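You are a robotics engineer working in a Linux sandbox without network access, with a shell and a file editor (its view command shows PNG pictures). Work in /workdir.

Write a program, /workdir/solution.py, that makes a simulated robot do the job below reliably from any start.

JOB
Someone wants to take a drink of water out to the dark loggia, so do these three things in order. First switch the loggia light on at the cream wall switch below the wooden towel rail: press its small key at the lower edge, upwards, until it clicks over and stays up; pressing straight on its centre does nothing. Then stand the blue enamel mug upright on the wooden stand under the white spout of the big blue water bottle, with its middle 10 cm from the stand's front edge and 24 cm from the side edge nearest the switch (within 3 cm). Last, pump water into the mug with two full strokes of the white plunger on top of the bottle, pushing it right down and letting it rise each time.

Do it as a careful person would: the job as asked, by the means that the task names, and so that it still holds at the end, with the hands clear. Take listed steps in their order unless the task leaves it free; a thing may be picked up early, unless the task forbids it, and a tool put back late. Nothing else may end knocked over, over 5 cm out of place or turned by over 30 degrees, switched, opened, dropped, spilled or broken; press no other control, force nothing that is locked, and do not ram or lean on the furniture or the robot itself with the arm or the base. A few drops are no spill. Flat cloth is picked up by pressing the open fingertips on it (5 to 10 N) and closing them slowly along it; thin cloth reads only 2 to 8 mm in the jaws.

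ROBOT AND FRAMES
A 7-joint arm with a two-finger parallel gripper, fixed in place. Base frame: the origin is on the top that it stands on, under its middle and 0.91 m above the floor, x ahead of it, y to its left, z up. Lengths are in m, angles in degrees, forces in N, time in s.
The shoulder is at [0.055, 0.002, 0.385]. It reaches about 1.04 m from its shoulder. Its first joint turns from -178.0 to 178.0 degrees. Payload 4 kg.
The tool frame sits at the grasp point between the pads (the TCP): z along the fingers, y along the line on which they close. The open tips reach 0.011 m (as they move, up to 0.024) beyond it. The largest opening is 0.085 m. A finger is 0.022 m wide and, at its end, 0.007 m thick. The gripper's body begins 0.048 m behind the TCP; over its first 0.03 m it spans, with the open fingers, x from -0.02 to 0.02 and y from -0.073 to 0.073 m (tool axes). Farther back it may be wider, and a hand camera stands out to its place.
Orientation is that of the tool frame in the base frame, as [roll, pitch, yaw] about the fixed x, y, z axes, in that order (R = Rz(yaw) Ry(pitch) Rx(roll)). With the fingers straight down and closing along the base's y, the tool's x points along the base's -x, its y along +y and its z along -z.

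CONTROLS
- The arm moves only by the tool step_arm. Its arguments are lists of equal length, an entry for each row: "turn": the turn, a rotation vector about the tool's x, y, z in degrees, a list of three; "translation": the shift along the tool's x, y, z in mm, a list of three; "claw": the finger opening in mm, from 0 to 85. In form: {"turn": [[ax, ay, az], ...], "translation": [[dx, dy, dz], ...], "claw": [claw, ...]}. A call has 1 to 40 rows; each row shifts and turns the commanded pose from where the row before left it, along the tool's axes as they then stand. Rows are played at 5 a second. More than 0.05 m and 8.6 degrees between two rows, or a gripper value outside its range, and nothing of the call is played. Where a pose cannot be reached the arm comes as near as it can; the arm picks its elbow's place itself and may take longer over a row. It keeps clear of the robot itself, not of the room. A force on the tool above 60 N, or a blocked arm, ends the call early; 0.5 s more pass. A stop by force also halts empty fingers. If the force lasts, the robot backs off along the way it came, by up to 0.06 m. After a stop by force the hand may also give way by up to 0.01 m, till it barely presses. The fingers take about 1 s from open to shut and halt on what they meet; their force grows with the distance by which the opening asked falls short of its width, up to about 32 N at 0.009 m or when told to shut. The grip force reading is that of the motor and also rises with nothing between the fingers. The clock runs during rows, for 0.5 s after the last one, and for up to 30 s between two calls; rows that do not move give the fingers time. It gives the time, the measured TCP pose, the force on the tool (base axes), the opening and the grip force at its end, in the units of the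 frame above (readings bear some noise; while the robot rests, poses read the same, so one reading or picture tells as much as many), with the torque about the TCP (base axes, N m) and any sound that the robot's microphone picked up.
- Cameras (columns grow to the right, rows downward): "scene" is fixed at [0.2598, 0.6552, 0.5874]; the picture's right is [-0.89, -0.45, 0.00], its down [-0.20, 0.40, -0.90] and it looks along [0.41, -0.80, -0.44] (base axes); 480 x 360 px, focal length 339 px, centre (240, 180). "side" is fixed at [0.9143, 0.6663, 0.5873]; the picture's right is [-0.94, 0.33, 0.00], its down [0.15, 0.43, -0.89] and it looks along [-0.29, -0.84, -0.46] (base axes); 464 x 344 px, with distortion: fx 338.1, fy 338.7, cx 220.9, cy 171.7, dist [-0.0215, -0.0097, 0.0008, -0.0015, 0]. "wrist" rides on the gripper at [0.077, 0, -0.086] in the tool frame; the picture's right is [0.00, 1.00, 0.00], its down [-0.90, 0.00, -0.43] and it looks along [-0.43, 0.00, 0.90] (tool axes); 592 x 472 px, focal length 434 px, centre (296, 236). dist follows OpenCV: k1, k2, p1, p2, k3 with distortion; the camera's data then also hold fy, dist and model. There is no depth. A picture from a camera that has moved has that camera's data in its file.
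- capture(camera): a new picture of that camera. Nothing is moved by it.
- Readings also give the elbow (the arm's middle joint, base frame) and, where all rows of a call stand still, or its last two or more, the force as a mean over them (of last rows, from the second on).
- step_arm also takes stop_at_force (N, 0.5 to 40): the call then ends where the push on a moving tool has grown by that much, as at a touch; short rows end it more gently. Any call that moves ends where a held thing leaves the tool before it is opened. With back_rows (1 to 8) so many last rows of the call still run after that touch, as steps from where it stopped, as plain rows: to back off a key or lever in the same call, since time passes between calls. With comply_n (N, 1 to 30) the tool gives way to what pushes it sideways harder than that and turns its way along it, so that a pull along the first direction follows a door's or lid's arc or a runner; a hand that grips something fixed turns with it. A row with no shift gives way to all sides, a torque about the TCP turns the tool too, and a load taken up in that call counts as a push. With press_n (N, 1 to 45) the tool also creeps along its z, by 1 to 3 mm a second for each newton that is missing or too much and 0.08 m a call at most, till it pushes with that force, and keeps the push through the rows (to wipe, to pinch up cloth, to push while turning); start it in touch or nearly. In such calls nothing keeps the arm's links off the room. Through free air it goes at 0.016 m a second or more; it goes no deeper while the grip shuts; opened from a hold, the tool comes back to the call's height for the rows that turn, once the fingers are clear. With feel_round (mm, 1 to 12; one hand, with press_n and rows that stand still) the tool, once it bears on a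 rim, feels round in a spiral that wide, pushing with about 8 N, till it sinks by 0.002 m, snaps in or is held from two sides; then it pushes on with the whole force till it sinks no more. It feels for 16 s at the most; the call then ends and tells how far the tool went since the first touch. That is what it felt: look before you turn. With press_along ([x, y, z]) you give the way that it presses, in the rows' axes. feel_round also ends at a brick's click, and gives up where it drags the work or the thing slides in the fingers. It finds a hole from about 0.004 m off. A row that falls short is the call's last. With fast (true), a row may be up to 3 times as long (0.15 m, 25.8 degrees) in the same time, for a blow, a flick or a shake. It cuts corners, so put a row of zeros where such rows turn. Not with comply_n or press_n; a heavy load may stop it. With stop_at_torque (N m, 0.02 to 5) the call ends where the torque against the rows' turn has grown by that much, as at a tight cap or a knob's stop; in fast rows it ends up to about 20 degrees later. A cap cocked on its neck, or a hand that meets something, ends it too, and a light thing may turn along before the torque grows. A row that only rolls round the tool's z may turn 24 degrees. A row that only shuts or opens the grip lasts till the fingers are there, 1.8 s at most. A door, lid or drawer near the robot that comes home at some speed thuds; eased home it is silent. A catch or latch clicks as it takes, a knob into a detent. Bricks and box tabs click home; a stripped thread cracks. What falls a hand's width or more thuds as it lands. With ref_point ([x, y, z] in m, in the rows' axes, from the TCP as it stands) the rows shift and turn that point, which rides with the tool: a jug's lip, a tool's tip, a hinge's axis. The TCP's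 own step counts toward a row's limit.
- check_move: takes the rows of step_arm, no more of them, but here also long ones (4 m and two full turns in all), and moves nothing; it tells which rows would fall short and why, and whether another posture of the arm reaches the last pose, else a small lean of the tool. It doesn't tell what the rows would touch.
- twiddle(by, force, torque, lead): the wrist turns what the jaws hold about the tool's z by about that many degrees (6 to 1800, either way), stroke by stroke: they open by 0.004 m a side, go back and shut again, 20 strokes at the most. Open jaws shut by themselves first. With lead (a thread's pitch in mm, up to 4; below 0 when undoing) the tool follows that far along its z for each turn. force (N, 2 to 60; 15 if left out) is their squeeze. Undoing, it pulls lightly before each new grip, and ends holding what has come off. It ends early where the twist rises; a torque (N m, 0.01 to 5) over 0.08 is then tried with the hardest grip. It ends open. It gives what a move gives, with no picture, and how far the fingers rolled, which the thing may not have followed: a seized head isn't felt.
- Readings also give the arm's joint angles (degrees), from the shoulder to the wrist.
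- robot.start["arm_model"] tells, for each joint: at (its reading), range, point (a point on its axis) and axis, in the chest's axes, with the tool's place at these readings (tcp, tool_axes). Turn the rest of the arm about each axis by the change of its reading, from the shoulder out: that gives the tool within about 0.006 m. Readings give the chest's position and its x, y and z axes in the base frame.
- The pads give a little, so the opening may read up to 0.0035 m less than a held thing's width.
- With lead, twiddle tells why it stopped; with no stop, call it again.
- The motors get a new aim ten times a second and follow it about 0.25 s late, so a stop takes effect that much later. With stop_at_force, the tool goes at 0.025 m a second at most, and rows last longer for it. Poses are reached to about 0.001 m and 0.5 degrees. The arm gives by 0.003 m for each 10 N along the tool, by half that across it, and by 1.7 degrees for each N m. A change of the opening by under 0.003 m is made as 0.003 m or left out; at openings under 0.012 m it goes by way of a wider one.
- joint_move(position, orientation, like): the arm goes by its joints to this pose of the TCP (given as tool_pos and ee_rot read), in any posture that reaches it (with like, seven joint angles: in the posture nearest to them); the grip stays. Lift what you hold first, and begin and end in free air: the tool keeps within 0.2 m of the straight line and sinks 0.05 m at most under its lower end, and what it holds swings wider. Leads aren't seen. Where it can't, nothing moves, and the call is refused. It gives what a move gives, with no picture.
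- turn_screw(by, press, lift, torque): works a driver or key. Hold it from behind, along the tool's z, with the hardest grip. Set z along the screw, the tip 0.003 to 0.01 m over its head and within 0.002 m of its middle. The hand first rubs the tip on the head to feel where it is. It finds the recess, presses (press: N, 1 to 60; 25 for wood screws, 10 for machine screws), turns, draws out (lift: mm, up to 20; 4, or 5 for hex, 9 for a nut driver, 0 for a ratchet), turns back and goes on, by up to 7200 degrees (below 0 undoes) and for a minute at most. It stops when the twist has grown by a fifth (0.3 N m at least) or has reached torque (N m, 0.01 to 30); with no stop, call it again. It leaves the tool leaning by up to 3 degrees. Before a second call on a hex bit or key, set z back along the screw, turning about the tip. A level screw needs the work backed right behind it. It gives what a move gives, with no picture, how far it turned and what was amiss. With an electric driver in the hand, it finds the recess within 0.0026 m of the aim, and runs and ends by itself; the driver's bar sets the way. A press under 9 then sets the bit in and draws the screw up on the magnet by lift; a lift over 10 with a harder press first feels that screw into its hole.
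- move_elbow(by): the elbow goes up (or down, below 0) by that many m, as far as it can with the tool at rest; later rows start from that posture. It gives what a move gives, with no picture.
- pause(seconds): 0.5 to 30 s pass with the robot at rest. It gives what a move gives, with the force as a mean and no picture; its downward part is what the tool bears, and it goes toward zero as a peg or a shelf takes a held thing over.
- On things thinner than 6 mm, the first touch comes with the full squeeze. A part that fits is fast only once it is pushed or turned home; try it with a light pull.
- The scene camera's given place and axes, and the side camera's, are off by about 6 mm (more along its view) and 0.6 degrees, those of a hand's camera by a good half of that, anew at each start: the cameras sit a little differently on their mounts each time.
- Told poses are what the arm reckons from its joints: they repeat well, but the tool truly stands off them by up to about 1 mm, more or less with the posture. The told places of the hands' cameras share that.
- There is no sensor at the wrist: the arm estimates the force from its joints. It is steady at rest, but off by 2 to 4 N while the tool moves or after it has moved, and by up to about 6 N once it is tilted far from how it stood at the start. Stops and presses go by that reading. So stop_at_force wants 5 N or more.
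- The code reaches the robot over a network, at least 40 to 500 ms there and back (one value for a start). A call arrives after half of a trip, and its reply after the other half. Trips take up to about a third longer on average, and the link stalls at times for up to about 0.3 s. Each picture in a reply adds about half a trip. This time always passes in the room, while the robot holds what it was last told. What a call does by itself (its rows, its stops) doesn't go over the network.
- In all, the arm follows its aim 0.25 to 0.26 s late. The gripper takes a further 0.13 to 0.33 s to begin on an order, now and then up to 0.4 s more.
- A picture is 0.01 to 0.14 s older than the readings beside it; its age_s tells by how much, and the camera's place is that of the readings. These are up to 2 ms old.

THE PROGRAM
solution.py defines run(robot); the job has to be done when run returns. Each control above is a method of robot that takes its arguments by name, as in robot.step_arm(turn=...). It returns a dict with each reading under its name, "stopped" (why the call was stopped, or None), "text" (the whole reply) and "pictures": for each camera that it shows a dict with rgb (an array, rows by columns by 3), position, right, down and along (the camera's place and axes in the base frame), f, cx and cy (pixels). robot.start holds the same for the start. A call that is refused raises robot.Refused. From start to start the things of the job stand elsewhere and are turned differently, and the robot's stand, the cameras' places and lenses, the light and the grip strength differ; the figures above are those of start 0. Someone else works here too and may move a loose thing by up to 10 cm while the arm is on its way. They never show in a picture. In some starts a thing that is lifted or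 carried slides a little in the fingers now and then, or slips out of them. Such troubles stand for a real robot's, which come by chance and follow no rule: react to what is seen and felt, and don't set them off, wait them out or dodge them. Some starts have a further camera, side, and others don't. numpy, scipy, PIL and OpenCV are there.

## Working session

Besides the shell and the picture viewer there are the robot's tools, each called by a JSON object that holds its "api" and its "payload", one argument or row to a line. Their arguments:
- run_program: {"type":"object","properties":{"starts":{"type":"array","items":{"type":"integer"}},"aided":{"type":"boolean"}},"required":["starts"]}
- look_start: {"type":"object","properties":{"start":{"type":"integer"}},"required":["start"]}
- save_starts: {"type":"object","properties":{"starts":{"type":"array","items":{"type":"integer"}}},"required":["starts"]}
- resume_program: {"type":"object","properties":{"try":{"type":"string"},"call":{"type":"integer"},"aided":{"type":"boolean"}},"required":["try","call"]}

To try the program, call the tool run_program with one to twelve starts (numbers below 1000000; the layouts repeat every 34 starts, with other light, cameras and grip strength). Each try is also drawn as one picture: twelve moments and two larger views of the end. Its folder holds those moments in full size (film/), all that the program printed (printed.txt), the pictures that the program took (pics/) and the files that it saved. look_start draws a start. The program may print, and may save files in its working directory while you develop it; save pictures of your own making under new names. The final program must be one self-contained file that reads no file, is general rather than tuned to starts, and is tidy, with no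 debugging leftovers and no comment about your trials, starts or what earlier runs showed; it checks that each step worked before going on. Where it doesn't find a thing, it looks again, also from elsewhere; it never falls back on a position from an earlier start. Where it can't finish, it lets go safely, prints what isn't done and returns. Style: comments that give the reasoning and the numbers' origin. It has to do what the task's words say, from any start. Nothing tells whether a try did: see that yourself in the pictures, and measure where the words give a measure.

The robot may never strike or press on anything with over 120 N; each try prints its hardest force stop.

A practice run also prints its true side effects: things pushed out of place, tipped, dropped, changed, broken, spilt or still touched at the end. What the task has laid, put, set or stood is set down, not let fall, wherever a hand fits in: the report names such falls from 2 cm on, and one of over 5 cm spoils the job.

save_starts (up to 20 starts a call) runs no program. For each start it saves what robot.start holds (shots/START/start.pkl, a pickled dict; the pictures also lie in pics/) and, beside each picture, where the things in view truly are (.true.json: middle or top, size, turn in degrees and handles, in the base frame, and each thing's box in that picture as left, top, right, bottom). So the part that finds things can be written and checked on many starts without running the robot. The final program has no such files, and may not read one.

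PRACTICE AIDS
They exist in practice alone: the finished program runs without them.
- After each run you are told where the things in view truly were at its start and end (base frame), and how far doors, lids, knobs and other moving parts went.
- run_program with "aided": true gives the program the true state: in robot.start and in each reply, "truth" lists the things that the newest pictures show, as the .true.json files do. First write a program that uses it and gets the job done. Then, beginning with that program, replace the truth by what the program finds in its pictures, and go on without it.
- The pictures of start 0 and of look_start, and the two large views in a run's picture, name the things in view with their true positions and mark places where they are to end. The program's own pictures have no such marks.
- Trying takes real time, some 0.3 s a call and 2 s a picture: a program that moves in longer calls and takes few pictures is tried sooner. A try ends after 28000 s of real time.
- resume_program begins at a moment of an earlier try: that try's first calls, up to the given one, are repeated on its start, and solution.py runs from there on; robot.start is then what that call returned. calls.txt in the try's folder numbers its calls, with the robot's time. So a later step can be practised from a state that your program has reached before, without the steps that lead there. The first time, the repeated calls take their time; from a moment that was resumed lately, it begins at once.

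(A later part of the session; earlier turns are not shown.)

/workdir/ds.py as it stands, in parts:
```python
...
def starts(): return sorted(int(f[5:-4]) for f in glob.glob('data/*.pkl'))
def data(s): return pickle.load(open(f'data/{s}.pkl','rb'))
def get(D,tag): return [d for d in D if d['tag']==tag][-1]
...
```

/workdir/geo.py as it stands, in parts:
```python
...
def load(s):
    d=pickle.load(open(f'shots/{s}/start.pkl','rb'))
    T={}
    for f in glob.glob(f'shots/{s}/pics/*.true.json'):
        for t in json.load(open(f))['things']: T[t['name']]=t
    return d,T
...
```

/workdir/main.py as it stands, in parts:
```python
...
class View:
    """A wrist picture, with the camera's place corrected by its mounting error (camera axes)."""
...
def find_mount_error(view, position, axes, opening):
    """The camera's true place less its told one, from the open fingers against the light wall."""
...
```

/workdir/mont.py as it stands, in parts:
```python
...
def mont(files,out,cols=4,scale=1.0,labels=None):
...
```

```bash
cd /workdir && ls && wc -l main.py && cat main.py
```

```text
aided1.py
aided2.py
data
dbg
ds.py
geo.py
kin.py
lib_x.py
main.py
mont.py
pics
runs
shots
solution.py
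start0
summ.py
t1.py
t2.py
t3.py
t4.py
t5.py
v1.py
v2.py
404 main.py
"""Switch the loggia light on, stand the mug under the spout, and pump two strokes into it.

Everything is located with the wrist camera, because the wall or the arm can hide things from
the fixed cameras: the outline of each thing, whose size is known, is fitted to the edges in a
picture. Each step is checked by sight and touch before the next one begins.

Lengths are in m and angles in radians, in the base frame, unless a name or comment says otherwise.
"""
from collections import namedtuple
from itertools import product

import cv2
import numpy as np
from scipy.ndimage import map_coordinates
from scipy.optimize import least_squares
from scipy.spatial.transform import Rotation

UP = np.array([0.0, 0.0, 1.0])

# From the job's words.
FROM_FRONT, FROM_SIDE, TOLERANCE = 0.10, 0.24, 0.03
STROKES = 2

# From the robot's description.
BASE_OVER_FLOOR = 0.91
FINGER_HALF_WIDTH = 0.011
OPEN_TIP, SHUT_TIP = 0.011, 0.024        # how far the tips reach beyond the TCP
OPEN, SHUT = 85, 0                       # openings, mm

# Sizes of the things, measured in close pictures.
STAND_WIDTH, STAND_DEPTH, STAND_HEIGHT = 0.48, 0.44, 0.585
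SIDE_GAP = 0.055                         # free room beside the stand, up to door frame and counter
SLOT_WIDTH = 0.0215                      # the black slot in which the switch's key slides
KEY_FOOT, KEY_TRAVEL = 0.034, 0.014      # the lower edge of the key when off, under the slot's top
RIM_RADIUS, RIM_TUBE, RIM_HEIGHT = 0.0405, 0.0025, 0.079     # the mug's dark rolled rim
HANDLE_REACH = 0.075                     # from the mug's axis
BOTTLE_RADIUS, BOTTLE_HEIGHT = 0.102, 0.32
PUMP_HEIGHT, PUMP_TRAVEL = 0.438, 0.030  # the plunger's top over the stand, and its stroke
# The pump's round edges as (radius, depth under the plunger's top).
CAP, SKIRT, COLLAR = (0.0335, 0.010), (0.031, 0.046), (0.040, 0.118)
# The spout's middle line in the same terms, ending at the outlet.
SPOUT = np.array([(0.05, 0.072), (0.10, 0.070), (0.145, 0.069), (0.162, 0.080), (0.175, 0.108)])
SPOUT_TUBE = 0.007

# The stream stays inside the mug up to this far from its axis: inner radius 0.037, less the
# stream's own width.
CATCH_RADIUS = 0.028
# The mug is 0.082 wide, too close to the 0.085 opening, so its wall is pinched at the rim.
PINCH_RADIUS, PINCH_DEPTH, PINCH_OPENING = 0.039, 0.003, 46
# Leaning this far, the wrist passes 0.12 m in front of the spout, which hangs 0.25 m over the rim.
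LEAN = np.radians(25)
LIFT = 0.015                             # clears the flat top, and a slipping mug lands upright
# Balls (x, y, z, radius in the tool frame) that cover the fingers, the body, the cameras and,
# last, the wrist.
HAND = np.array([(0, 0.03, 0.01, 0.015), (0, -0.03, 0.01, 0.015), (0, 0.05, -0.06, 0.025),
                 (0, -0.05, -0.06, 0.025), (0, 0, -0.10, 0.05), (-0.05, 0, -0.11, 0.03),
                 (0.077, 0, -0.09, 0.035), (0.06, 0, -0.16, 0.05), (0, 0, -0.17, 0.05),
                 (0, 0, -0.24, 0.055), (0, 0, -0.31, 0.07)])
SHOULDER = np.array([0.055, 0.002, 0.385])
WRIST_REACH = 0.715                      # the arm's 1.04 less the hand's 0.31, not quite stretched


class GiveUp(Exception):
    """The job cannot be taken further; the message says why."""


# ---------------------------------------------------------------------------------- geometry

def heading(angle):
    """The level unit vector(s) at this angle from the base's x."""
    angle = np.asarray(angle, float)
    return np.stack([np.cos(angle), np.sin(angle), np.zeros_like(angle)], -1)


def azimuth(vector):
    return np.arctan2(vector[1], vector[0])


def wrap(angle):
    return (angle + np.pi) % (2 * np.pi) - np.pi


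def level_distance(a, b):
    return np.linalg.norm((np.asarray(a) - b)[..., :2], axis=-1)


def tool_axes(fingers, camera_side):
    """The tool's axes (columns) for fingers along one direction and the camera towards another."""
    z = fingers / np.linalg.norm(fingers)
    x = camera_side - z * (camera_side @ z)
    x = x / np.linalg.norm(x)
    return np.column_stack([x, np.cross(z, x), z])


def grid(*ranges):
    """All offsets within (reach, step) along x, y and z."""
    axes = [np.arange(-reach, reach + step / 2, step) for reach, step in ranges]
    return np.stack(np.meshgrid(*axes), -1).reshape(-1, 3)


def pieces(corners, count=1):
    """Cut a line through these corners into short pieces: an array [piece, end, xyz]."""
    corners = np.asarray(corners, float)
    points = corners[:-1] + np.linspace(0, 1, count + 1)[:, None, None] * np.diff(corners, axis=0)
    return np.stack([points[:-1], points[1:]], -2).reshape(-1, 2, 3)


def arc(centre, radius, middle=0.0, half=np.pi, count=48):
    """Pieces of a level circle, anticlockwise from above, so that its inside is on their left."""
    return pieces(centre + radius * heading(np.linspace(middle - half, middle + half, count + 1)))


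class Stand(namedtuple("Stand", "centre yaw")):
    """The stand's top. 'across' runs along its front edge, towards the wall with the switch."""

    @property
    def across(self):
        return heading(self.yaw)

    @property
    def front(self):
        return heading(self.yaw + np.pi / 2)

    @property
    def corner(self):
        """Where the front edge meets the side edge nearest the switch."""
        return self.centre + self.across * STAND_WIDTH / 2 + self.front * STAND_DEPTH / 2

    @property
    def goal(self):
        return self.corner - self.across * FROM_SIDE - self.front * FROM_FRONT

    def outline(self):
        wide, deep = self.across * STAND_WIDTH, self.front * STAND_DEPTH
        return pieces(self.corner - np.array([0 * wide, wide, wide + deep, deep, 0 * wide]), 20)


class Pump(namedtuple("Pump", "top yaw")):
    """The middle of the plunger's top, and the direction of the spout."""

    @property
    def spout(self):
        return self.top + SPOUT[:, :1] * heading(self.yaw) - SPOUT[:, 1:] * UP

    @property
    def outlet(self):
        return self.spout[-1]


Mug = namedtuple("Mug", "rim handle")    # the middle of the rim, and the direction of the handle
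Scene = namedtuple("Scene", "stand pump mug")


# ------------------------------------------------------------------------------------ seeing

# An edge to look for. 'shape' turns parameters into pieces; 'image' is higher on their left by
# at least 'contrast' over 2 px or, if they are the middle of a tube of radius 'tube', inside it.
Edge = namedtuple("Edge", "image contrast shape tube", defaults=[0.0])


class View:
    """A wrist picture, with the camera's place corrected by its mounting error (camera axes)."""

    def __init__(self, picture, mount_error):
        self.picture = picture
        self.axes = np.array([picture["right"], picture["down"], picture["along"]], float)
        self.position = np.asarray(picture["position"], float) + mount_error @ self.axes
        self.focal = picture["f"]
        self.middle = np.array([picture["cx"], picture["cy"]]) - 0.5     # as an array index
        smooth = cv2.GaussianBlur(np.asarray(picture["rgb"], np.float32), (0, 0), 0.7)
        r, g, b = np.moveaxis(smooth, -1, 0)
        # Logarithms and colour ratios make an edge's contrast independent of the brightness;
        # the added constants keep the grain of dark pixels from counting.
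        total = r + g + b + 30
        self.light, self.red, self.white = np.log(total / 3 + 10), np.log(r + 20), np.log(b + 20)
        self.wood, self.teal, self.blue = (g - b) / total, (g - r) / total, (b - r) / total

    def depth(self, points):
        return (points - self.position) @ self.axes[2]

    def project(self, points):
        local = (points - self.position) @ self.axes.T
        return local[..., :2] / local[..., 2:] * self.focal + self.middle

    def on_plane(self, pixel, point, normal):
        """Where the pixel's ray meets the plane through 'point'."""
        ray = np.append((np.asarray(pixel) - self.middle) / self.focal, 1.0) @ self.axes
        return self.position + ray * ((point - self.position) @ normal) / (ray @ normal)

    @staticmethod
    def sample(image, pixels):
        return map_coordinates(image, [pixels[..., 1], pixels[..., 0]], order=1, cval=np.nan)

    def value_at(self, image, points):
        return self.sample(image, self.project(points))

    def response(self, edge, parts, offsets):
        """The edge's strength at these pixel offsets to the left of each piece."""
        ends = self.project(parts)
        middle, run = ends.mean(-2), ends[..., 1, :] - ends[..., 0, :]
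        left = run[..., ::-1] * [1, -1] / (np.linalg.norm(run, axis=-1, keepdims=True) + 1e-9)

        def rise(offset):
            pixels = middle[..., None, :] + left[..., None, :] * offset[..., None]
            step = left[..., None, :]
            return self.sample(edge.image, pixels + step) - self.sample(edge.image, pixels - step)

        if edge.tube:
            radius = (edge.tube * self.focal / self.depth(parts.mean(-2)))[..., None]
            strength = (rise(offsets - radius) - rise(offsets + radius)) / 2
        else:
            strength = rise(offsets)
        return np.nan_to_num(strength), middle, left

    def score(self, edge, candidates, blur):
        """For each candidate set of pieces, the share of it that lies on such an edge.

        The blur (px) widens the edges to the candidates' spacing. Strengths are capped, so that
        a whole faint outline beats a part of a glaring one.
        """
        wide = edge._replace(image=cv2.GaussianBlur(edge.image, (0, 0), blur))
        strength = self.response(wide, candidates, np.zeros(1))[0]
        return np.clip(strength / edge.contrast, -1, 1).mean((-2, -1))

    def fit(self, edges, guess, reaches):
        """Fit the parameters to the edges, which are sought within ever fewer pixels.

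        Returns the parameters and, for each edge, the share of its pieces that then lie on it.
        """
        params = np.array(guess, float)
        for reach in reaches:
            offsets, found = np.arange(-reach, reach + 0.1, 0.25), []
            for edge in edges:
                strength, middle, left = self.response(edge, edge.shape(params), offsets)
                peak = offsets[strength.argmax(1)]
                seen = (strength.max(1) > edge.contrast) & (np.abs(peak) < reach)
                found.append((middle + left * peak[:, None], left, seen))

            def misses(x):
                return [((self.project(edge.shape(x)).mean(1) - pixel) * left).sum(1) * seen
                        for edge, (pixel, left, seen) in zip(edges, found)]

            # The weak pull to the last estimate holds parameters that no seen edge fixes.
            last = params
            params = least_squares(lambda x: np.concatenate(misses(x) + [20 * (x - last)]), last,
                                   loss="cauchy", f_scale=max(0.5, reach / 4), x_scale=1e-3).x
        return params, [np.mean(seen & (np.abs(miss) < 1.5))
                        for miss, (_, _, seen) in zip(misses(params), found)]


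def find_mount_error(view, position, axes, opening):
    """The camera's true place less its told one, from the open fingers against the light wall."""
    inner, side, tip = opening / 2, FINGER_HALF_WIDTH, OPEN_TIP
    finger = np.concatenate([
        pieces([(-0.0086, inner, tip - 0.021), (-0.0086, inner, tip - 0.008)], 8),  # pad's far side
        pieces([(-0.003, inner, tip), (0.007, inner, tip)], 8),                     # pad's end
        pieces([(side, inner + 0.001, tip), (side, inner + 0.006, tip)], 8)])       # tip's near edge
    outline = np.concatenate([finger, (finger * [1, -1, 1])[:, ::-1]]) @ axes.T + position
    edge = Edge(view.light, 0.1, lambda error: outline - error @ view.axes)
    errors = grid(*[(0.016, 0.002)] * 3)         # four times the stated mounting error
    scores = view.score(edge, outline - (errors @ view.axes)[:, None, None], 3)
    error, (share,) = view.fit([edge], errors[scores.argmax()], (8, 4, 2, 2))
    return error if share > 0.7 else None


def find_stand(view, near=None):
    """The stand's top, which is yellower than both the red floor and the pale walls."""
    edge = Edge(view.wood, 0.015, lambda x: Stand(x[:3], x[3]).outline())
    if near is None:
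        below = view.on_plane(view.middle, UP * (STAND_HEIGHT - BASE_OVER_FLOOR), UP)
        centres, best = below + grid((0.3, 0.012), (0.42, 0.012), (0.04, 0.04)), -1.0
        for yaw in np.radians(np.arange(-16, 17, 4)):
            outline = Stand(np.zeros(3), yaw).outline()[::3]
            scores = view.score(edge, outline + centres[:, None, None], 3)
            if scores.max() > best:
                best, near = scores.max(), Stand(centres[scores.argmax()], yaw)
    x, (share,) = view.fit([edge], [*near.centre, near.yaw], (12, 6, 3, 2))
    return Stand(x[:3], x[3]) if share > 0.5 else None       # the bottle hides up to a fifth


def fit_slot(view, top, stand, reaches):
    """Refine the middle of the slot's top edge from its upper part, which the key never covers."""
    side, down = stand.front * SLOT_WIDTH / 2, -0.001 * UP
    outline = np.concatenate([pieces([side + 12 * down, side + 2 * down], 8),
                              pieces([0.8 * side, -0.8 * side], 10),
                              pieces([2 * down - side, 12 * down - side], 8)])
    top, (share,) = view.fit([Edge(view.light, 0.2, lambda x: outline + x)], top, reaches)
    return top if share > 0.75 else None


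def find_slot(view, stand):
    """The switch's slot: a black patch of the right size in the light wall beside the stand."""
    wall = stand.corner + stand.across * SIDE_GAP
    surround = cv2.morphologyEx(view.light, cv2.MORPH_CLOSE, np.ones((95, 95), np.uint8))
    dark = (surround - view.light > np.log(2.2)).astype(np.uint8)
    for left, upper, width, height, _ in cv2.connectedComponentsWithStats(dark)[2][1:]:
        guess = view.on_plane((left + (width - 1) / 2, upper - 0.5), wall, stand.across)
        scale = width * view.depth(guess) / view.focal / SLOT_WIDTH
        if 0.7 < scale < 1.4 and 0.6 * width < height < 2.2 * width:
            top = fit_slot(view, guess, stand, (8, 4, 2, 2))
            if top is not None:
                return top
    return None


def key_is_up(view, slot):
    """A raised key covers the upper part of the slot and bares the black lower part."""
    upper, lower = (view.value_at(view.light, slot - np.outer(depths, UP)).mean()
                    for depths in (np.linspace(0.008, 0.014, 7), np.linspace(0.029, 0.034, 7)))
    return upper - lower > np.log(1.8)


def plunger_edges(view, near):
    """The white cap against what is behind it, and its skirt against the teal collar."""
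    facing = azimuth(view.position - near)
    return [Edge(view.white, 0.05, lambda x: arc(x[:3] - CAP[1] * UP, CAP[0], facing + np.pi, 1.5, 16)),
            Edge(-view.teal, 0.02, lambda x: arc(x[:3] - SKIRT[1] * UP, SKIRT[0], facing, 1.2, 16))]


def find_pump(view, stand):
    """The pump, starting from its collar, which is the most teal thing over the stand."""
    spots = stand.centre + (PUMP_HEIGHT - 0.08) * UP + grid((0.22, 0.005), (0.22, 0.005), (0, 1))
    teal = np.nan_to_num(view.value_at(cv2.GaussianBlur(view.teal, (0, 0), 5), spots), nan=-1)
    near = spots[teal.argmax()] + 0.08 * UP
    shifts = grid((0.07, 0.002), (0.07, 0.002), (0, 1))
    for _ in range(2):                           # which side faces the camera depends on the place
        facing = azimuth(view.position - near)
        edges = plunger_edges(view, near) + [
            Edge(view.teal, 0.02, lambda x: arc(x[:3] - COLLAR[1] * UP, COLLAR[0], facing, 1.4, 16))]
        scores = sum(view.score(e, e.shape(near) + shifts[:, None, None], 1.5) for e in edges)
        near = near + shifts[scores.argmax()]

    # The spout runs out towards the front; its level part shows its direction.
    spout = Edge(view.white, 0.15, lambda x: pieces(Pump(x[:3], x[3]).spout[:3], 10), SPOUT_TUBE)
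    yaws = azimuth(stand.front) + np.radians(np.arange(-80, 81))
    scores = view.score(spout, np.array([spout.shape(np.append(near, yaw)) for yaw in yaws]), 1.5)

    def standing(edge):
        return edge._replace(shape=lambda x: edge.shape(np.array([x[0], x[1], near[2], x[2]])))

    x, shares = view.fit([standing(edge) for edge in edges + [spout]],
                         [*near[:2], yaws[scores.argmax()]], (5, 3, 2))
    found = np.mean(shares[:3]) > 0.45 and shares[3] > 0.7
    return Pump(np.append(x[:2], near[2]), x[2]) if found else None


def rim_edge(view):
    """The rim has less red in it than the wood, the white inside and the light blue wall."""
    return Edge(-view.red, 0.08, lambda x: arc(x[:3], RIM_RADIUS), RIM_TUBE)


def find_rim(view, near, reach, least_share):
    """The middle of the rim at the height of 'near' and within 'reach' of it, or None."""
    edge = rim_edge(view)
    centres = near + grid((reach, 0.002), (reach, 0.002), (0, 1))
    # No wood shows inside a mug. This rules out most of the stand, and rings in its grain.
    inside = arc(np.zeros(3), 0.7 * RIM_RADIUS, count=8)[:, 0] + centres[:, None]
    wooden = np.nan_to_num(view.value_at(view.wood, inside)) > 0.12
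    centres = centres[wooden.sum(1) <= 1]
    if not len(centres):
        return None
    blur = 0.001 * view.focal / view.depth(near)     # half the candidates' spacing, in px
    scores = view.score(edge._replace(contrast=0.2), edge.shape(np.zeros(3)) + centres[:, None, None], blur)
    level = edge._replace(shape=lambda x: edge.shape(np.append(x, near[2])))
    x, (share,) = view.fit([level], centres[scores.argmax(), :2], (3 * blur + 1, 2, 2))
    return np.append(x, near[2]) if share > least_share else None


def find_mug(view, stand):
    """The upright mug anywhere on the stand, seen from above."""
    rim = find_rim(view, stand.centre + RIM_HEIGHT * UP, STAND_WIDTH / 2, 0.6)
    if rim is None:
        return None
    # The handle is a blue bar with something less blue on both sides; wood and white count alike.
    blue = np.maximum(view.blue, -0.03)
    angles = np.radians(np.arange(0, 360, 2))
    bar = rim - 0.014 * UP + heading(angles)[:, None] * np.linspace(0.05, 0.068, 7)[:, None]
    aside = 0.014 * heading(angles + np.pi / 2)[:, None]
    sides = np.maximum(view.value_at(blue, bar + aside), view.value_at(blue, bar - aside))
    scores = np.nan_to_num(view.value_at(blue, bar) - sides).mean(1)
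    return Mug(rim, angles[scores.argmax()]) if scores.max() > 0.04 else None


def find_rim_closely(view, near):
    """The rim from near by, where its size in the picture also gives its height."""
    rim = find_rim(view, near, 0.016, 0.0)
    if rim is None:
        return None
    rim, (share,) = view.fit([rim_edge(view)], rim, (8, 4, 2, 2))
    return rim if share > 0.4 else None          # the fingers and the picture's border hide a part


def find_held_foot(view, rim):
    """The middle of the held mug's foot. The mug may have sunk or swung in the fingers."""
    edge = rim_edge(view)
    centres = rim + grid((0.012, 0.002), (0.012, 0.002), (0.02, 0.002))
    scores = view.score(edge._replace(contrast=0.2), edge.shape(np.zeros(3)) + centres[:, None, None], 4)

    def tilt(x):                                 # in units of the rim's radius, to scale like a length
        return Rotation.from_rotvec([x[3] / RIM_RADIUS, x[4] / RIM_RADIUS, 0]).as_matrix()

    tilted = edge._replace(shape=lambda x: edge.shape(np.zeros(3)) @ tilt(x).T + x[:3])
    x, (share,) = view.fit([tilted], [*centres[scores.argmax()], 0, 0], (14, 8, 4, 3))
    return x[:3] - RIM_HEIGHT * tilt(x)[:, 2] if share > 0.35 else None
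```

```bash
cd /workdir && cat lib_x.py && cat aided2.py && cat t5.py && cat ds.py
```

```text
import numpy as np, cv2
from scipy.spatial.transform import Rotation as Rot
np.set_printoptions(precision=4,suppress=True,linewidth=200)
def frame(z,x):
    z=np.array(z,float);z/=np.linalg.norm(z);x=np.array(x,float);x-=z*(x@z);x/=np.linalg.norm(x);return np.c_[x,np.cross(z,x),z]
class Arm:
    def __init__(s,robot):
        s.r=robot;s.last=robot.start;s.claw=min(85,robot.start['gripper_width']*1000);s.sync()
    def sync(s):
        s.p=s.pos;s.R=s.rot
    @property
    def pos(s): return np.array(s.last['tool_pos'])
    @property
    def rot(s): return Rot.from_euler('xyz',s.last['ee_rot'],degrees=True).as_matrix()
    def log(s,tag):
        l=s.last
        extra=[t for t in l['text'].split('\n') if t.split(':')[0] not in ('time_s','tool_pos','ee_rot','contact_force','ft_torque','gripper_width','gripper_force','joint angles','elbow','chest position','chest axes',"joints allow a turn about the tool's z of")]
        print(tag,l['time_s'],l['tool_pos'],'err',((s.pos-s.p)*1000).round(1),'F',l['contact_force'],'w',l['gripper_width'],l['gripper_force'],np.round(l['joint angles']).astype(int),l['stopped'],[e[:200] for e in extra if 'picture' not in e])
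    def go(s,p,R=None,claw=None,step=0.04,hold=0,tag='go',**kw):
        p=np.array(p,float);R=s.R if R is None else R
        if claw is not None:s.claw=claw
        rv=Rot.from_matrix(s.R.T@R).as_rotvec()
        n=int(max(1,np.ceil(np.linalg.norm(p-s.p)/step),np.ceil(np.degrees(np.linalg.norm(rv))/8)))
        T=[];U=[];Rc=s.R
        for i in range(n):
            T.append((Rc.T@(p-s.p)/n*1000).tolist());U.append(np.degrees(rv/n).tolist());Rc=Rc@Rot.from_rotvec(rv/n).as_matrix()
        T+=[[0,0,0]]*hold;U+=[[0,0,0]]*hold
        s.last=s.r.step_arm(turn=U,translation=T,claw=[s.claw]*len(T),**kw)
        s.p,s.R=p,R
        s.log(tag)
        if s.last['stopped']: s.sync()
        return s.last
    def jm(s,p,R,like):
        s.last=s.r.joint_move(position=list(map(float,p)),orientation=Rot.from_matrix(R).as_euler('xyz',degrees=True).tolist(),like=like)
        s.p,s.R=np.array(p,float),R
        s.log('jm')
import numpy as np, cv2
from scipy.spatial.transform import Rotation as Rot
np.set_printoptions(precision=4,suppress=True,linewidth=200)
def frame(z,x):
    z=np.array(z,float);z/=np.linalg.norm(z);x=np.array(x,float);x-=z*(x@z);x/=np.linalg.norm(x);return np.c_[x,np.cross(z,x),z]
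class Arm:
    def __init__(s,robot):
        s.r=robot;s.last=robot.start;s.claw=min(85,robot.start['gripper_width']*1000);s.sync()
    def sync(s):
        s.p=s.pos;s.R=s.rot
    @property
    def pos(s): return np.array(s.last['tool_pos'])
    @property
    def rot(s): return Rot.from_euler('xyz',s.last['ee_rot'],degrees=True).as_matrix()
    def log(s,tag):
        l=s.last
        extra=[t for t in l['text'].split('\n') if t.split(':')[0] not in ('time_s','tool_pos','ee_rot','contact_force','ft_torque','gripper_width','gripper_force','joint angles','elbow','chest position','chest axes',"joints allow a turn about the tool's z of")]
        print(tag,l['time_s'],l['tool_pos'],'err',((s.pos-s.p)*1000).round(1),'F',l['contact_force'],'w',l['gripper_width'],l['gripper_force'],np.round(l['joint angles']).astype(int),l['stopped'],[e[:200] for e in extra if 'picture' not in e])
    def go(s,p,R=None,claw=None,step=0.04,hold=0,tag='go',**kw):
        p=np.array(p,float);R=s.R if R is None else R
        if claw is not None:s.claw=claw
        rv=Rot.from_matrix(s.R.T@R).as_rotvec()
        n=int(max(1,np.ceil(np.linalg.norm(p-s.p)/step),np.ceil(np.degrees(np.linalg.norm(rv))/8)))
        T=[];U=[];Rc=s.R
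        for i in range(n):
            T.append((Rc.T@(p-s.p)/n*1000).tolist());U.append(np.degrees(rv/n).tolist());Rc=Rc@Rot.from_rotvec(rv/n).as_matrix()
        T+=[[0,0,0]]*hold;U+=[[0,0,0]]*hold
        s.last=s.r.step_arm(turn=U,translation=T,claw=[s.claw]*len(T),**kw)
        s.p,s.R=p,R
        s.log(tag)
        if s.last['stopped']: s.sync()
        return s.last
    def jm(s,p,R,like):
        s.last=s.r.joint_move(position=list(map(float,p)),orientation=Rot.from_matrix(R).as_euler('xyz',degrees=True).tolist(),like=like)
        s.p,s.R=np.array(p,float),R
        s.log('jm')
import pickle
def lean(az,a=25):
    a=np.radians(a);d=np.array([np.cos(np.radians(az)),np.sin(np.radians(az)),0])
    return frame(-d*np.sin(a)-[0,0,np.cos(a)],d)
def run(robot):
    A=Arm(robot);T={t['name']:t for t in robot.start['truth']}
    A.log=lambda t:None
    sw=np.array(T['loggia light switch']['centre']);pl=np.array(T['water pump plunger']['handles'][0])
    goal=np.array(T['water pump cup spot']['top'])
    D=[]
    def c(tag):
        r=robot.capture(camera='wrist');T.update({t['name']:t for t in r['truth']})
        D.append(dict(tag=tag,pic=r['pictures']['wrist'],pos=A.pos,rot=A.rot,width=A.last['gripper_width'],truth=dict(T)))
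        m=T['blue enamel mug'];y=np.radians(m['yaw'])
        return np.array(m['centre'])+[-.017*np.cos(y),-.017*np.sin(y),.04]
    A.go([.42,np.clip(A.p[1],-.15,.15),.45])
    S=frame([np.tan(np.radians(18)),0,-1],[1,0,0])
    A.jm([.53,-.10,.44],S,[-10,12,0,90,0,60,0]);c('over')
    H=frame([1,0,0],[0,0,1])
    A.go([goal[0]+.10,goal[1]+.08,.32],H,hold=1);c('far')
    A.go(sw+[-.065,0,-.027],H,hold=1);c('nearopen')
    A.go(sw+[-.065,0,-.027],H,claw=0,hold=1);c('near')
    A.go(sw+[-.021,0,-.027],step=.005,stop_at_force=8,tag='touch')
    r=A.go(A.p+[0,0,.024],step=.004)
    A.go(A.p+[-.01,0,-.008]);A.go(sw+[-.065,0,-.027],hold=1);c('on')
    A.go([goal[0]+.10,goal[1]+.08,.32],H,claw=85)
    sv=[goal[0]-.07,goal[1]-.03,.30]
    A.go(sv,S,hold=1);mug=c('survey')
    az=60
    L=lean(az);side=np.array([np.cos(np.radians(az+90)),np.sin(np.radians(az+90)),0])
    G=lambda:mug+side*.039+[0,0,-.004]
    A.go(G()-L[:,2]*.12+[0,0.05,.3],L)
    for d,cl in((.10,50),(.055,50),(.025,50),(0,50)):
        for k in range(3):
            r=A.go(G()-L[:,2]*d,L,claw=cl,hold=1,**({'stop_at_force':8,'step':.005} if d<.05 else {}));m=c(f'pre{d}')
            moved=np.linalg.norm(m-mug)>.003;mug=m
            if r['stopped']:print('stop',d,r['stopped'][:60])
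            if not moved:break
            print('moved at',d,'time',r['time_s']);A.go(A.p+[0,0,.05])
    g=G()
    A.go(g,L,claw=0,hold=1,tag='shut')
    r=A.go(g+[0,0,.015],step=.005,hold=1,tag='lift');c('lift');print('lift',r['gripper_width'],r['stopped'])
    az=120
    L=lean(az);side=np.array([np.cos(np.radians(az+90)),np.sin(np.radians(az+90)),0])
    tgt=np.array([(pl[0]+goal[0])/2,(pl[1]+.177+goal[1])/2,goal[2]])
    g=tgt+[0,0,.08]+side*.039+[0,0,-.004]
    r=A.go(g+[0,0,.015],L,step=.015,hold=1,tag='carry');c('carry');print('carry',r['gripper_width'],r['stopped'],T['blue enamel mug']['tilt'])
    A.go(g+[0,0,-.006],step=.002,stop_at_force=6,tag='down')
    A.go(A.p,claw=40,hold=2,tag='open')
    A.go(g-L[:,2]*.09,L);m=c('placed');print('placed err',m-tgt)
    A.go(g-L[:,2]*.12+[0,0.05,.3],L,claw=85)
    A.go(sv,S,hold=1);c('check')
    A.go(pl+[0,0,.07],frame([0,0,-1],[1,0,0]),claw=0,hold=2);c('hover')
    pickle.dump(D,open('data.pkl','wb'))
import main as M, time, numpy as np, cv2
from ds import *
np.set_printoptions(precision=1,suppress=True,linewidth=250)
log=[]
_f=M.View.fit
def fit(self,*a):
    r=_f(self,*a);log.append(np.round(np.array(r[1])*100).astype(int).tolist());return r
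M.View.fit=fit
def sh():
    r=' '.join(map(str,log));log.clear();return r
mm=lambda a,b:None if a is None else (a-b)*1000
import sys
E=dict(zip(starts(),np.load('dbg/E.npy')))
what=sys.argv[1]
for s in starts():
    D=data(s);T=D[0]['truth'];Z=np.zeros(3)
    goal=np.array(T['water pump cup spot']['top']);pl=np.array(T['water pump plunger']['handles'][0]);sw=np.array(T['loggia light switch']['centre'])+[.008,0,.0263]
    ST=M.Stand(goal-[0,.12,0],0)
    d=get(D,'nearopen');e=M.find_mount_error(M.View(d['pic'],Z),d['pos'],d['rot'],d['width']);a=sh()
    V=lambda t:M.View(get(D,t)['pic'],e)
    if what=='sw':
        d=get(D,'far');e2=M.find_mount_error(M.View(d['pic'],Z),d['pos'],d['rot'],d['width'])
        print(s,'cal',e*1000,mm(e,E[s][:3]),a,mm(e2,e),sh(),end=' | ')
        t=time.time();st=M.find_stand(M.View(get(D,'over')['pic'],Z));print('stand',mm(st.goal,goal),round(np.degrees(st.yaw),1),sh(),round(time.time()-t,1),end=' | ')
        sl=M.find_slot(V('far'),st);print('slot',mm(sl,sw),sh(),end=' ');sl=M.find_slot(V('nearopen'),st);print(mm(sl,sw),sh(),M.key_is_up(V('near'),sl),M.key_is_up(V('on'),sl))
    if what=='sv':
        for tag in('over','survey','check'):
            t=time.time();v=V(tag);st=M.find_stand(v,ST);a=sh();p=M.find_pump(v,st);b=sh();m=M.find_mug(v,st);mt,y=mug_true(get(D,tag))
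            print(s,tag,'goal',mm(st.goal,goal),a,'pump',p and mm(p.top,pl),p and mm(p.outlet,pl+[0,.175,-.108])[:2],b,'mug',m and mm(m.rim,mt),m and round(np.degrees(M.wrap(m.handle-y))),sh(),round(time.time()-t,1))
    if what=='near':
        print(s,end=' ')
        for tag in('pre0.1','pre0.055','pre0.025','pre0','placed'):
            mt,y=mug_true(get(D,tag));print(mm(M.find_rim_closely(V(tag),mt+[.005,-.006,.004]),mt),sh().split(' ')[-1],end=' ')
        for tag in('lift','carry'):
            d=get(D,tag);mt,y=mug_true(d);print('|',mm(M.find_held_foot(V(tag),mt+[.004,.003,.005]),mt-[0,0,.08]),sh(),d['truth']['blue enamel mug']['tilt'],end=' ')
        print()
import pickle,glob,numpy as np
def starts(): return sorted(int(f[5:-4]) for f in glob.glob('data/*.pkl'))
def data(s): return pickle.load(open(f'data/{s}.pkl','rb'))
def get(D,tag): return [d for d in D if d['tag']==tag][-1]
def mug_true(d):
    m=d['truth']['blue enamel mug'];y=np.radians(m['yaw'])
    return np.array(m['centre'])+[-.017*np.cos(y),-.017*np.sin(y),.04],y
```

```bash
cd /workdir && cat mont.py v2.py | head -80; cat > t6.py <<'E'
import main as M, numpy as np, cv2
from ds import *
from mont import mont
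np.set_printoptions(precision=1,suppress=True,linewidth=250)
E=dict(zip(starts(),np.load('dbg/E.npy')))
log=[]
_f=M.View.fit
def fit(self,*a):
    r=_f(self,*a);log.append((r[0]*1000,np.round(np.array(r[1])*100).astype(int).tolist()));return r
M.View.fit=fit
ims=[]
for s in starts():
    D=data(s);Z=np.zeros(3)
    for tag in('nearopen','far'):
        d=get(D,tag);v=M.View(d['pic'],Z);e=M.find_mount_error(v,d['pos'],d['rot'],d['width'])
        print(s,tag,log[-1][0],log[-1][0]-E[s][:3]*1000,log[-1][1],end=' | ')
    print(np.degrees(E[s][3:])*10)
    ims.append(get(D,'nearopen')['pic']['rgb'][...,::-1].copy())
mont(ims,'dbg/a.png',4,0.6,[str(s) for s in starts()])
E
python t6.py
```

```text
import cv2,numpy as np,sys
def mont(files,out,cols=4,scale=1.0,labels=None):
    ims=[cv2.imread(f) if isinstance(f,str) else f for f in files]
    ims=[cv2.resize(i,None,fx=scale,fy=scale,interpolation=cv2.INTER_AREA if scale<1 else cv2.INTER_CUBIC) for i in ims]
    h=max(i.shape[0] for i in ims);w=max(i.shape[1] for i in ims)
    rows=(len(ims)+cols-1)//cols
    M=np.zeros((rows*h,cols*w,3),np.uint8)
    for k,i in enumerate(ims):
        r,c=divmod(k,cols);M[r*h:r*h+i.shape[0],c*w:c*w+i.shape[1]]=i
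        cv2.putText(M,str(labels[k] if labels else k),(c*w+4,r*h+18),0,0.6,(0,255,0),2)
    cv2.imwrite(out,M)
if __name__=='__main__':
    for cam in('scene','wrist','side'):
        for j in range(3):
            ss=list(range(j*12,j*12+12))
            mont([f'shots/{s}/pics/000_{cam}.png' for s in ss],f'dbg/m_{cam}{j}.png',4,0.8,ss)
import cv2, numpy as np
from scipy import ndimage
from scipy.optimize import least_squares
from scipy.spatial.transform import Rotation
UP=np.array([0,0,1.])
def heading(a): 
    return np.stack([np.cos(a), np.sin(a), np.zeros_like(a)], -1)
class View:
    def __init__(self, picture, mount_error=np.zeros(3)):
        self.axes = np.array([picture["right"], picture["down"], picture["along"]], float)
        self.position = np.array(picture["position"], float) + mount_error @ self.axes
        self.focal = picture["f"]
        self.centre = np.array([picture["cx"], picture["cy"]]) - 0.5
        self.rgb=picture['rgb']
        r,g,b=np.moveaxis(cv2.GaussianBlur(np.asarray(picture["rgb"],np.float32),(0,0),0.7),-1,0)
        t=r+g+b+30
        self.grey=(r+g+b)/3;self.light=np.log(self.grey+20);self.wood=(g-b)/t;self.teal=(g-r)/t;self.blue=(b-r)/t;self.red=np.log(r+20);self.white=np.log(np.minimum(r,b)+20)
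    def depth(self,P): return (np.asarray(P)-self.position)@self.axes[2]
    def project(self,P):
        c=(np.asarray(P)-self.position)@self.axes.T
        return c[...,:2]/c[...,2:]*self.focal+self.centre
    def ray(self,uv):
        return np.r_[(np.array(uv)-self.centre)/self.focal,1]@self.axes
    def hit(self,uv,ax,val):
        r=self.ray(uv);return self.position+r*(val-self.position[ax])/r[ax]
def sample(image,uv):
    return ndimage.map_coordinates(image,[uv[...,1],uv[...,0]],order=1,cval=np.nan)
def pieces(corners,n):
    c=np.asarray(corners,float);t=np.linspace(0,1,n+1)[:,None,None]
    p=c[:-1]+t*(c[1:]-c[:-1])
    return np.stack([p[:-1],p[1:]],-2).reshape(-1,2,3)
def circle(c,r,n=48):
    return pieces(c+r*heading(np.linspace(0,2*np.pi,n+1)),1)
def response(view,image,segs,offsets,tube=0):
    ends=view.project(segs);mid=ends.mean(-2);t=ends[...,1,:]-ends[...,0,:]
    n=np.stack([t[...,1],-t[...,0]],-1);n/=np.linalg.norm(n,axis=-1,keepdims=True)+1e-9   # left of travel as seen
    def at(s): return sample(image,mid[...,None,:]+n[...,None,:]*s[...,None])
    def step(s): return at(s+1)-at(s-1)
    s=np.zeros(mid.shape[:-1]+(1,))+offsets
    if tube:
        w=(tube*view.focal/view.depth(segs.mean(-2)))[...,None]
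        r=(step(s-w)-step(s+w))/2
    else: r=step(s)
    return np.nan_to_num(r),mid,n
def fit(parts,guess,reaches):
    """parts: (view,image,outline,contrast,tube)"""
    x=np.array(guess,float)
    for reach in reaches:
        off=np.arange(-reach,reach+.01,.25);T=[]
        for view,image,outline,contrast,tube in parts:
            r,mid,n=response(view,image,outline(x),off,tube)
            k=r.argmax(1);ok=(r.max(1)>contrast)&(k>0)&(k<len(off)-1)
            T.append((mid+n*off[k][:,None],n,ok))
        def miss(y): return [((p[0].project(p[2](y)).mean(1)-t)*n).sum(1)*ok for p,(t,n,ok) in zip(parts,T)]
        x0=x
        x=least_squares(lambda y:np.concatenate(miss(y)+[(y-x0)*20]),x0,loss='cauchy',f_scale=max(.5,reach/4),x_scale=1e-3).x
    return x,[float(np.mean((abs(m)<1.2)&t[2])) for m,t in zip(miss(x),T)]
def draw(view,segs,out=None,k=1,col=(0,255,0)):
    o=cv2.resize(view.rgb[...,::-1],None,fx=k,fy=k,interpolation=cv2.INTER_CUBIC) if out is None else out
    for p in (view.project(segs.mean(1))+.5)*k: cv2.circle(o,(int(p[0]),int(p[1])),1,col,-1)
    return o
0 nearopen [ 4.  -1.8  8.3] [-2.2 -0.1 -1.2] [98] | 0 far [ 4.4 -2.5  8.3] [-1.8 -0.8 -1.3] [90] | [ 0.3  6.1 -0.7]
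2 nearopen [2.7 1.3 4.8] [-0.9 -0.1  0.3] [100] | 2 far [2.6 1.1 4.2] [-1.  -0.4 -0.3] [98] | [-0.2  2.4  0.4]
5 nearopen [-0.7 -3.2 -0.6] [ 0.2 -0.5  1. ] [100] | 5 far [-1.  -2.9 -0.9] [ 0.  -0.2  0.7] [100] | [-1.8 -0.6  0.5]
8 nearopen [-0.1 -2.4  2.8] [-0.3 -0.5 -0.6] [67] | 8 far [ 0.1 -2.9  2.5] [-0.1 -1.  -1. ] [67] | [ 1.1  0.9 -5.4]
10 nearopen [ 3.1  2.1 -4.8] [-1.  -0.2  0.5] [100] | 10 far [ 3.   0.8 -4.9] [-1.1 -1.5  0.4] [100] | [-0.7  4.4  5.6]
13 nearopen [-0.6  3.5  3.1] [-1.   0.8 -0.7] [77] | 13 far [0.1 2.  2.7] [-0.3 -0.7 -1.1] [67] | [ 2.3  1.6 -4.8]
16 nearopen [-1.8  2.3 -5. ] [-0.3  1.6  0.3] [73] | 16 far [-1.8  1.1 -5.1] [-0.3  0.4  0.3] [73] | [ 6.2  2.3 -2.6]
21 nearopen [-3.1 -0.2  1.8] [ 0.3  1.2 -0.7] [98] | 21 far [-3.  -1.3  1.4] [ 0.4  0.2 -1. ] [100] | [ 3.4 -0.7 -3.9]
25 nearopen [0.9 0.5 3.5] [-0.2  0.   0.7] [100] | 25 far [0.7 0.3 3.3] [-0.3 -0.2  0.5] [100] | [ 1.2  0.3 -0.5]
27 nearopen [-1.3 -1.6  1.5] [ 0.  -0.1  0.1] [100] | 27 far [-1.4 -1.7  1.3] [-0.  -0.1 -0.1] [100] | [0.2 1.  1.5]
30 nearopen [1.3 0.2 8.4] [-0.1  0.2 -0.4] [98] | 30 far [ 0.9 -0.2  8.6] [-0.4 -0.2 -0.3] [98] | [1.1 0.7 1.8]
33 nearopen [-0.7  0.8 -0.8] [ 0.1 -0.6  0.2] [98] | 33 far [-0.7  0.5 -1. ] [ 0.2 -0.9  0. ] [98] | [-2.5 -3.3 -5.6]
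```

```bash
cd /workdir && cat > t7.py <<'E'
import main as M, numpy as np, cv2
from ds import *
from mont import mont
ims=[]
for s in starts():
    D=data(s)
    ims.append(get(D,'survey')['pic']['rgb'][...,::-1].copy())
mont(ims,'dbg/a.png',4,0.75,[str(s) for s in starts()])
E
python t7.py
```

```text
(no output)
```

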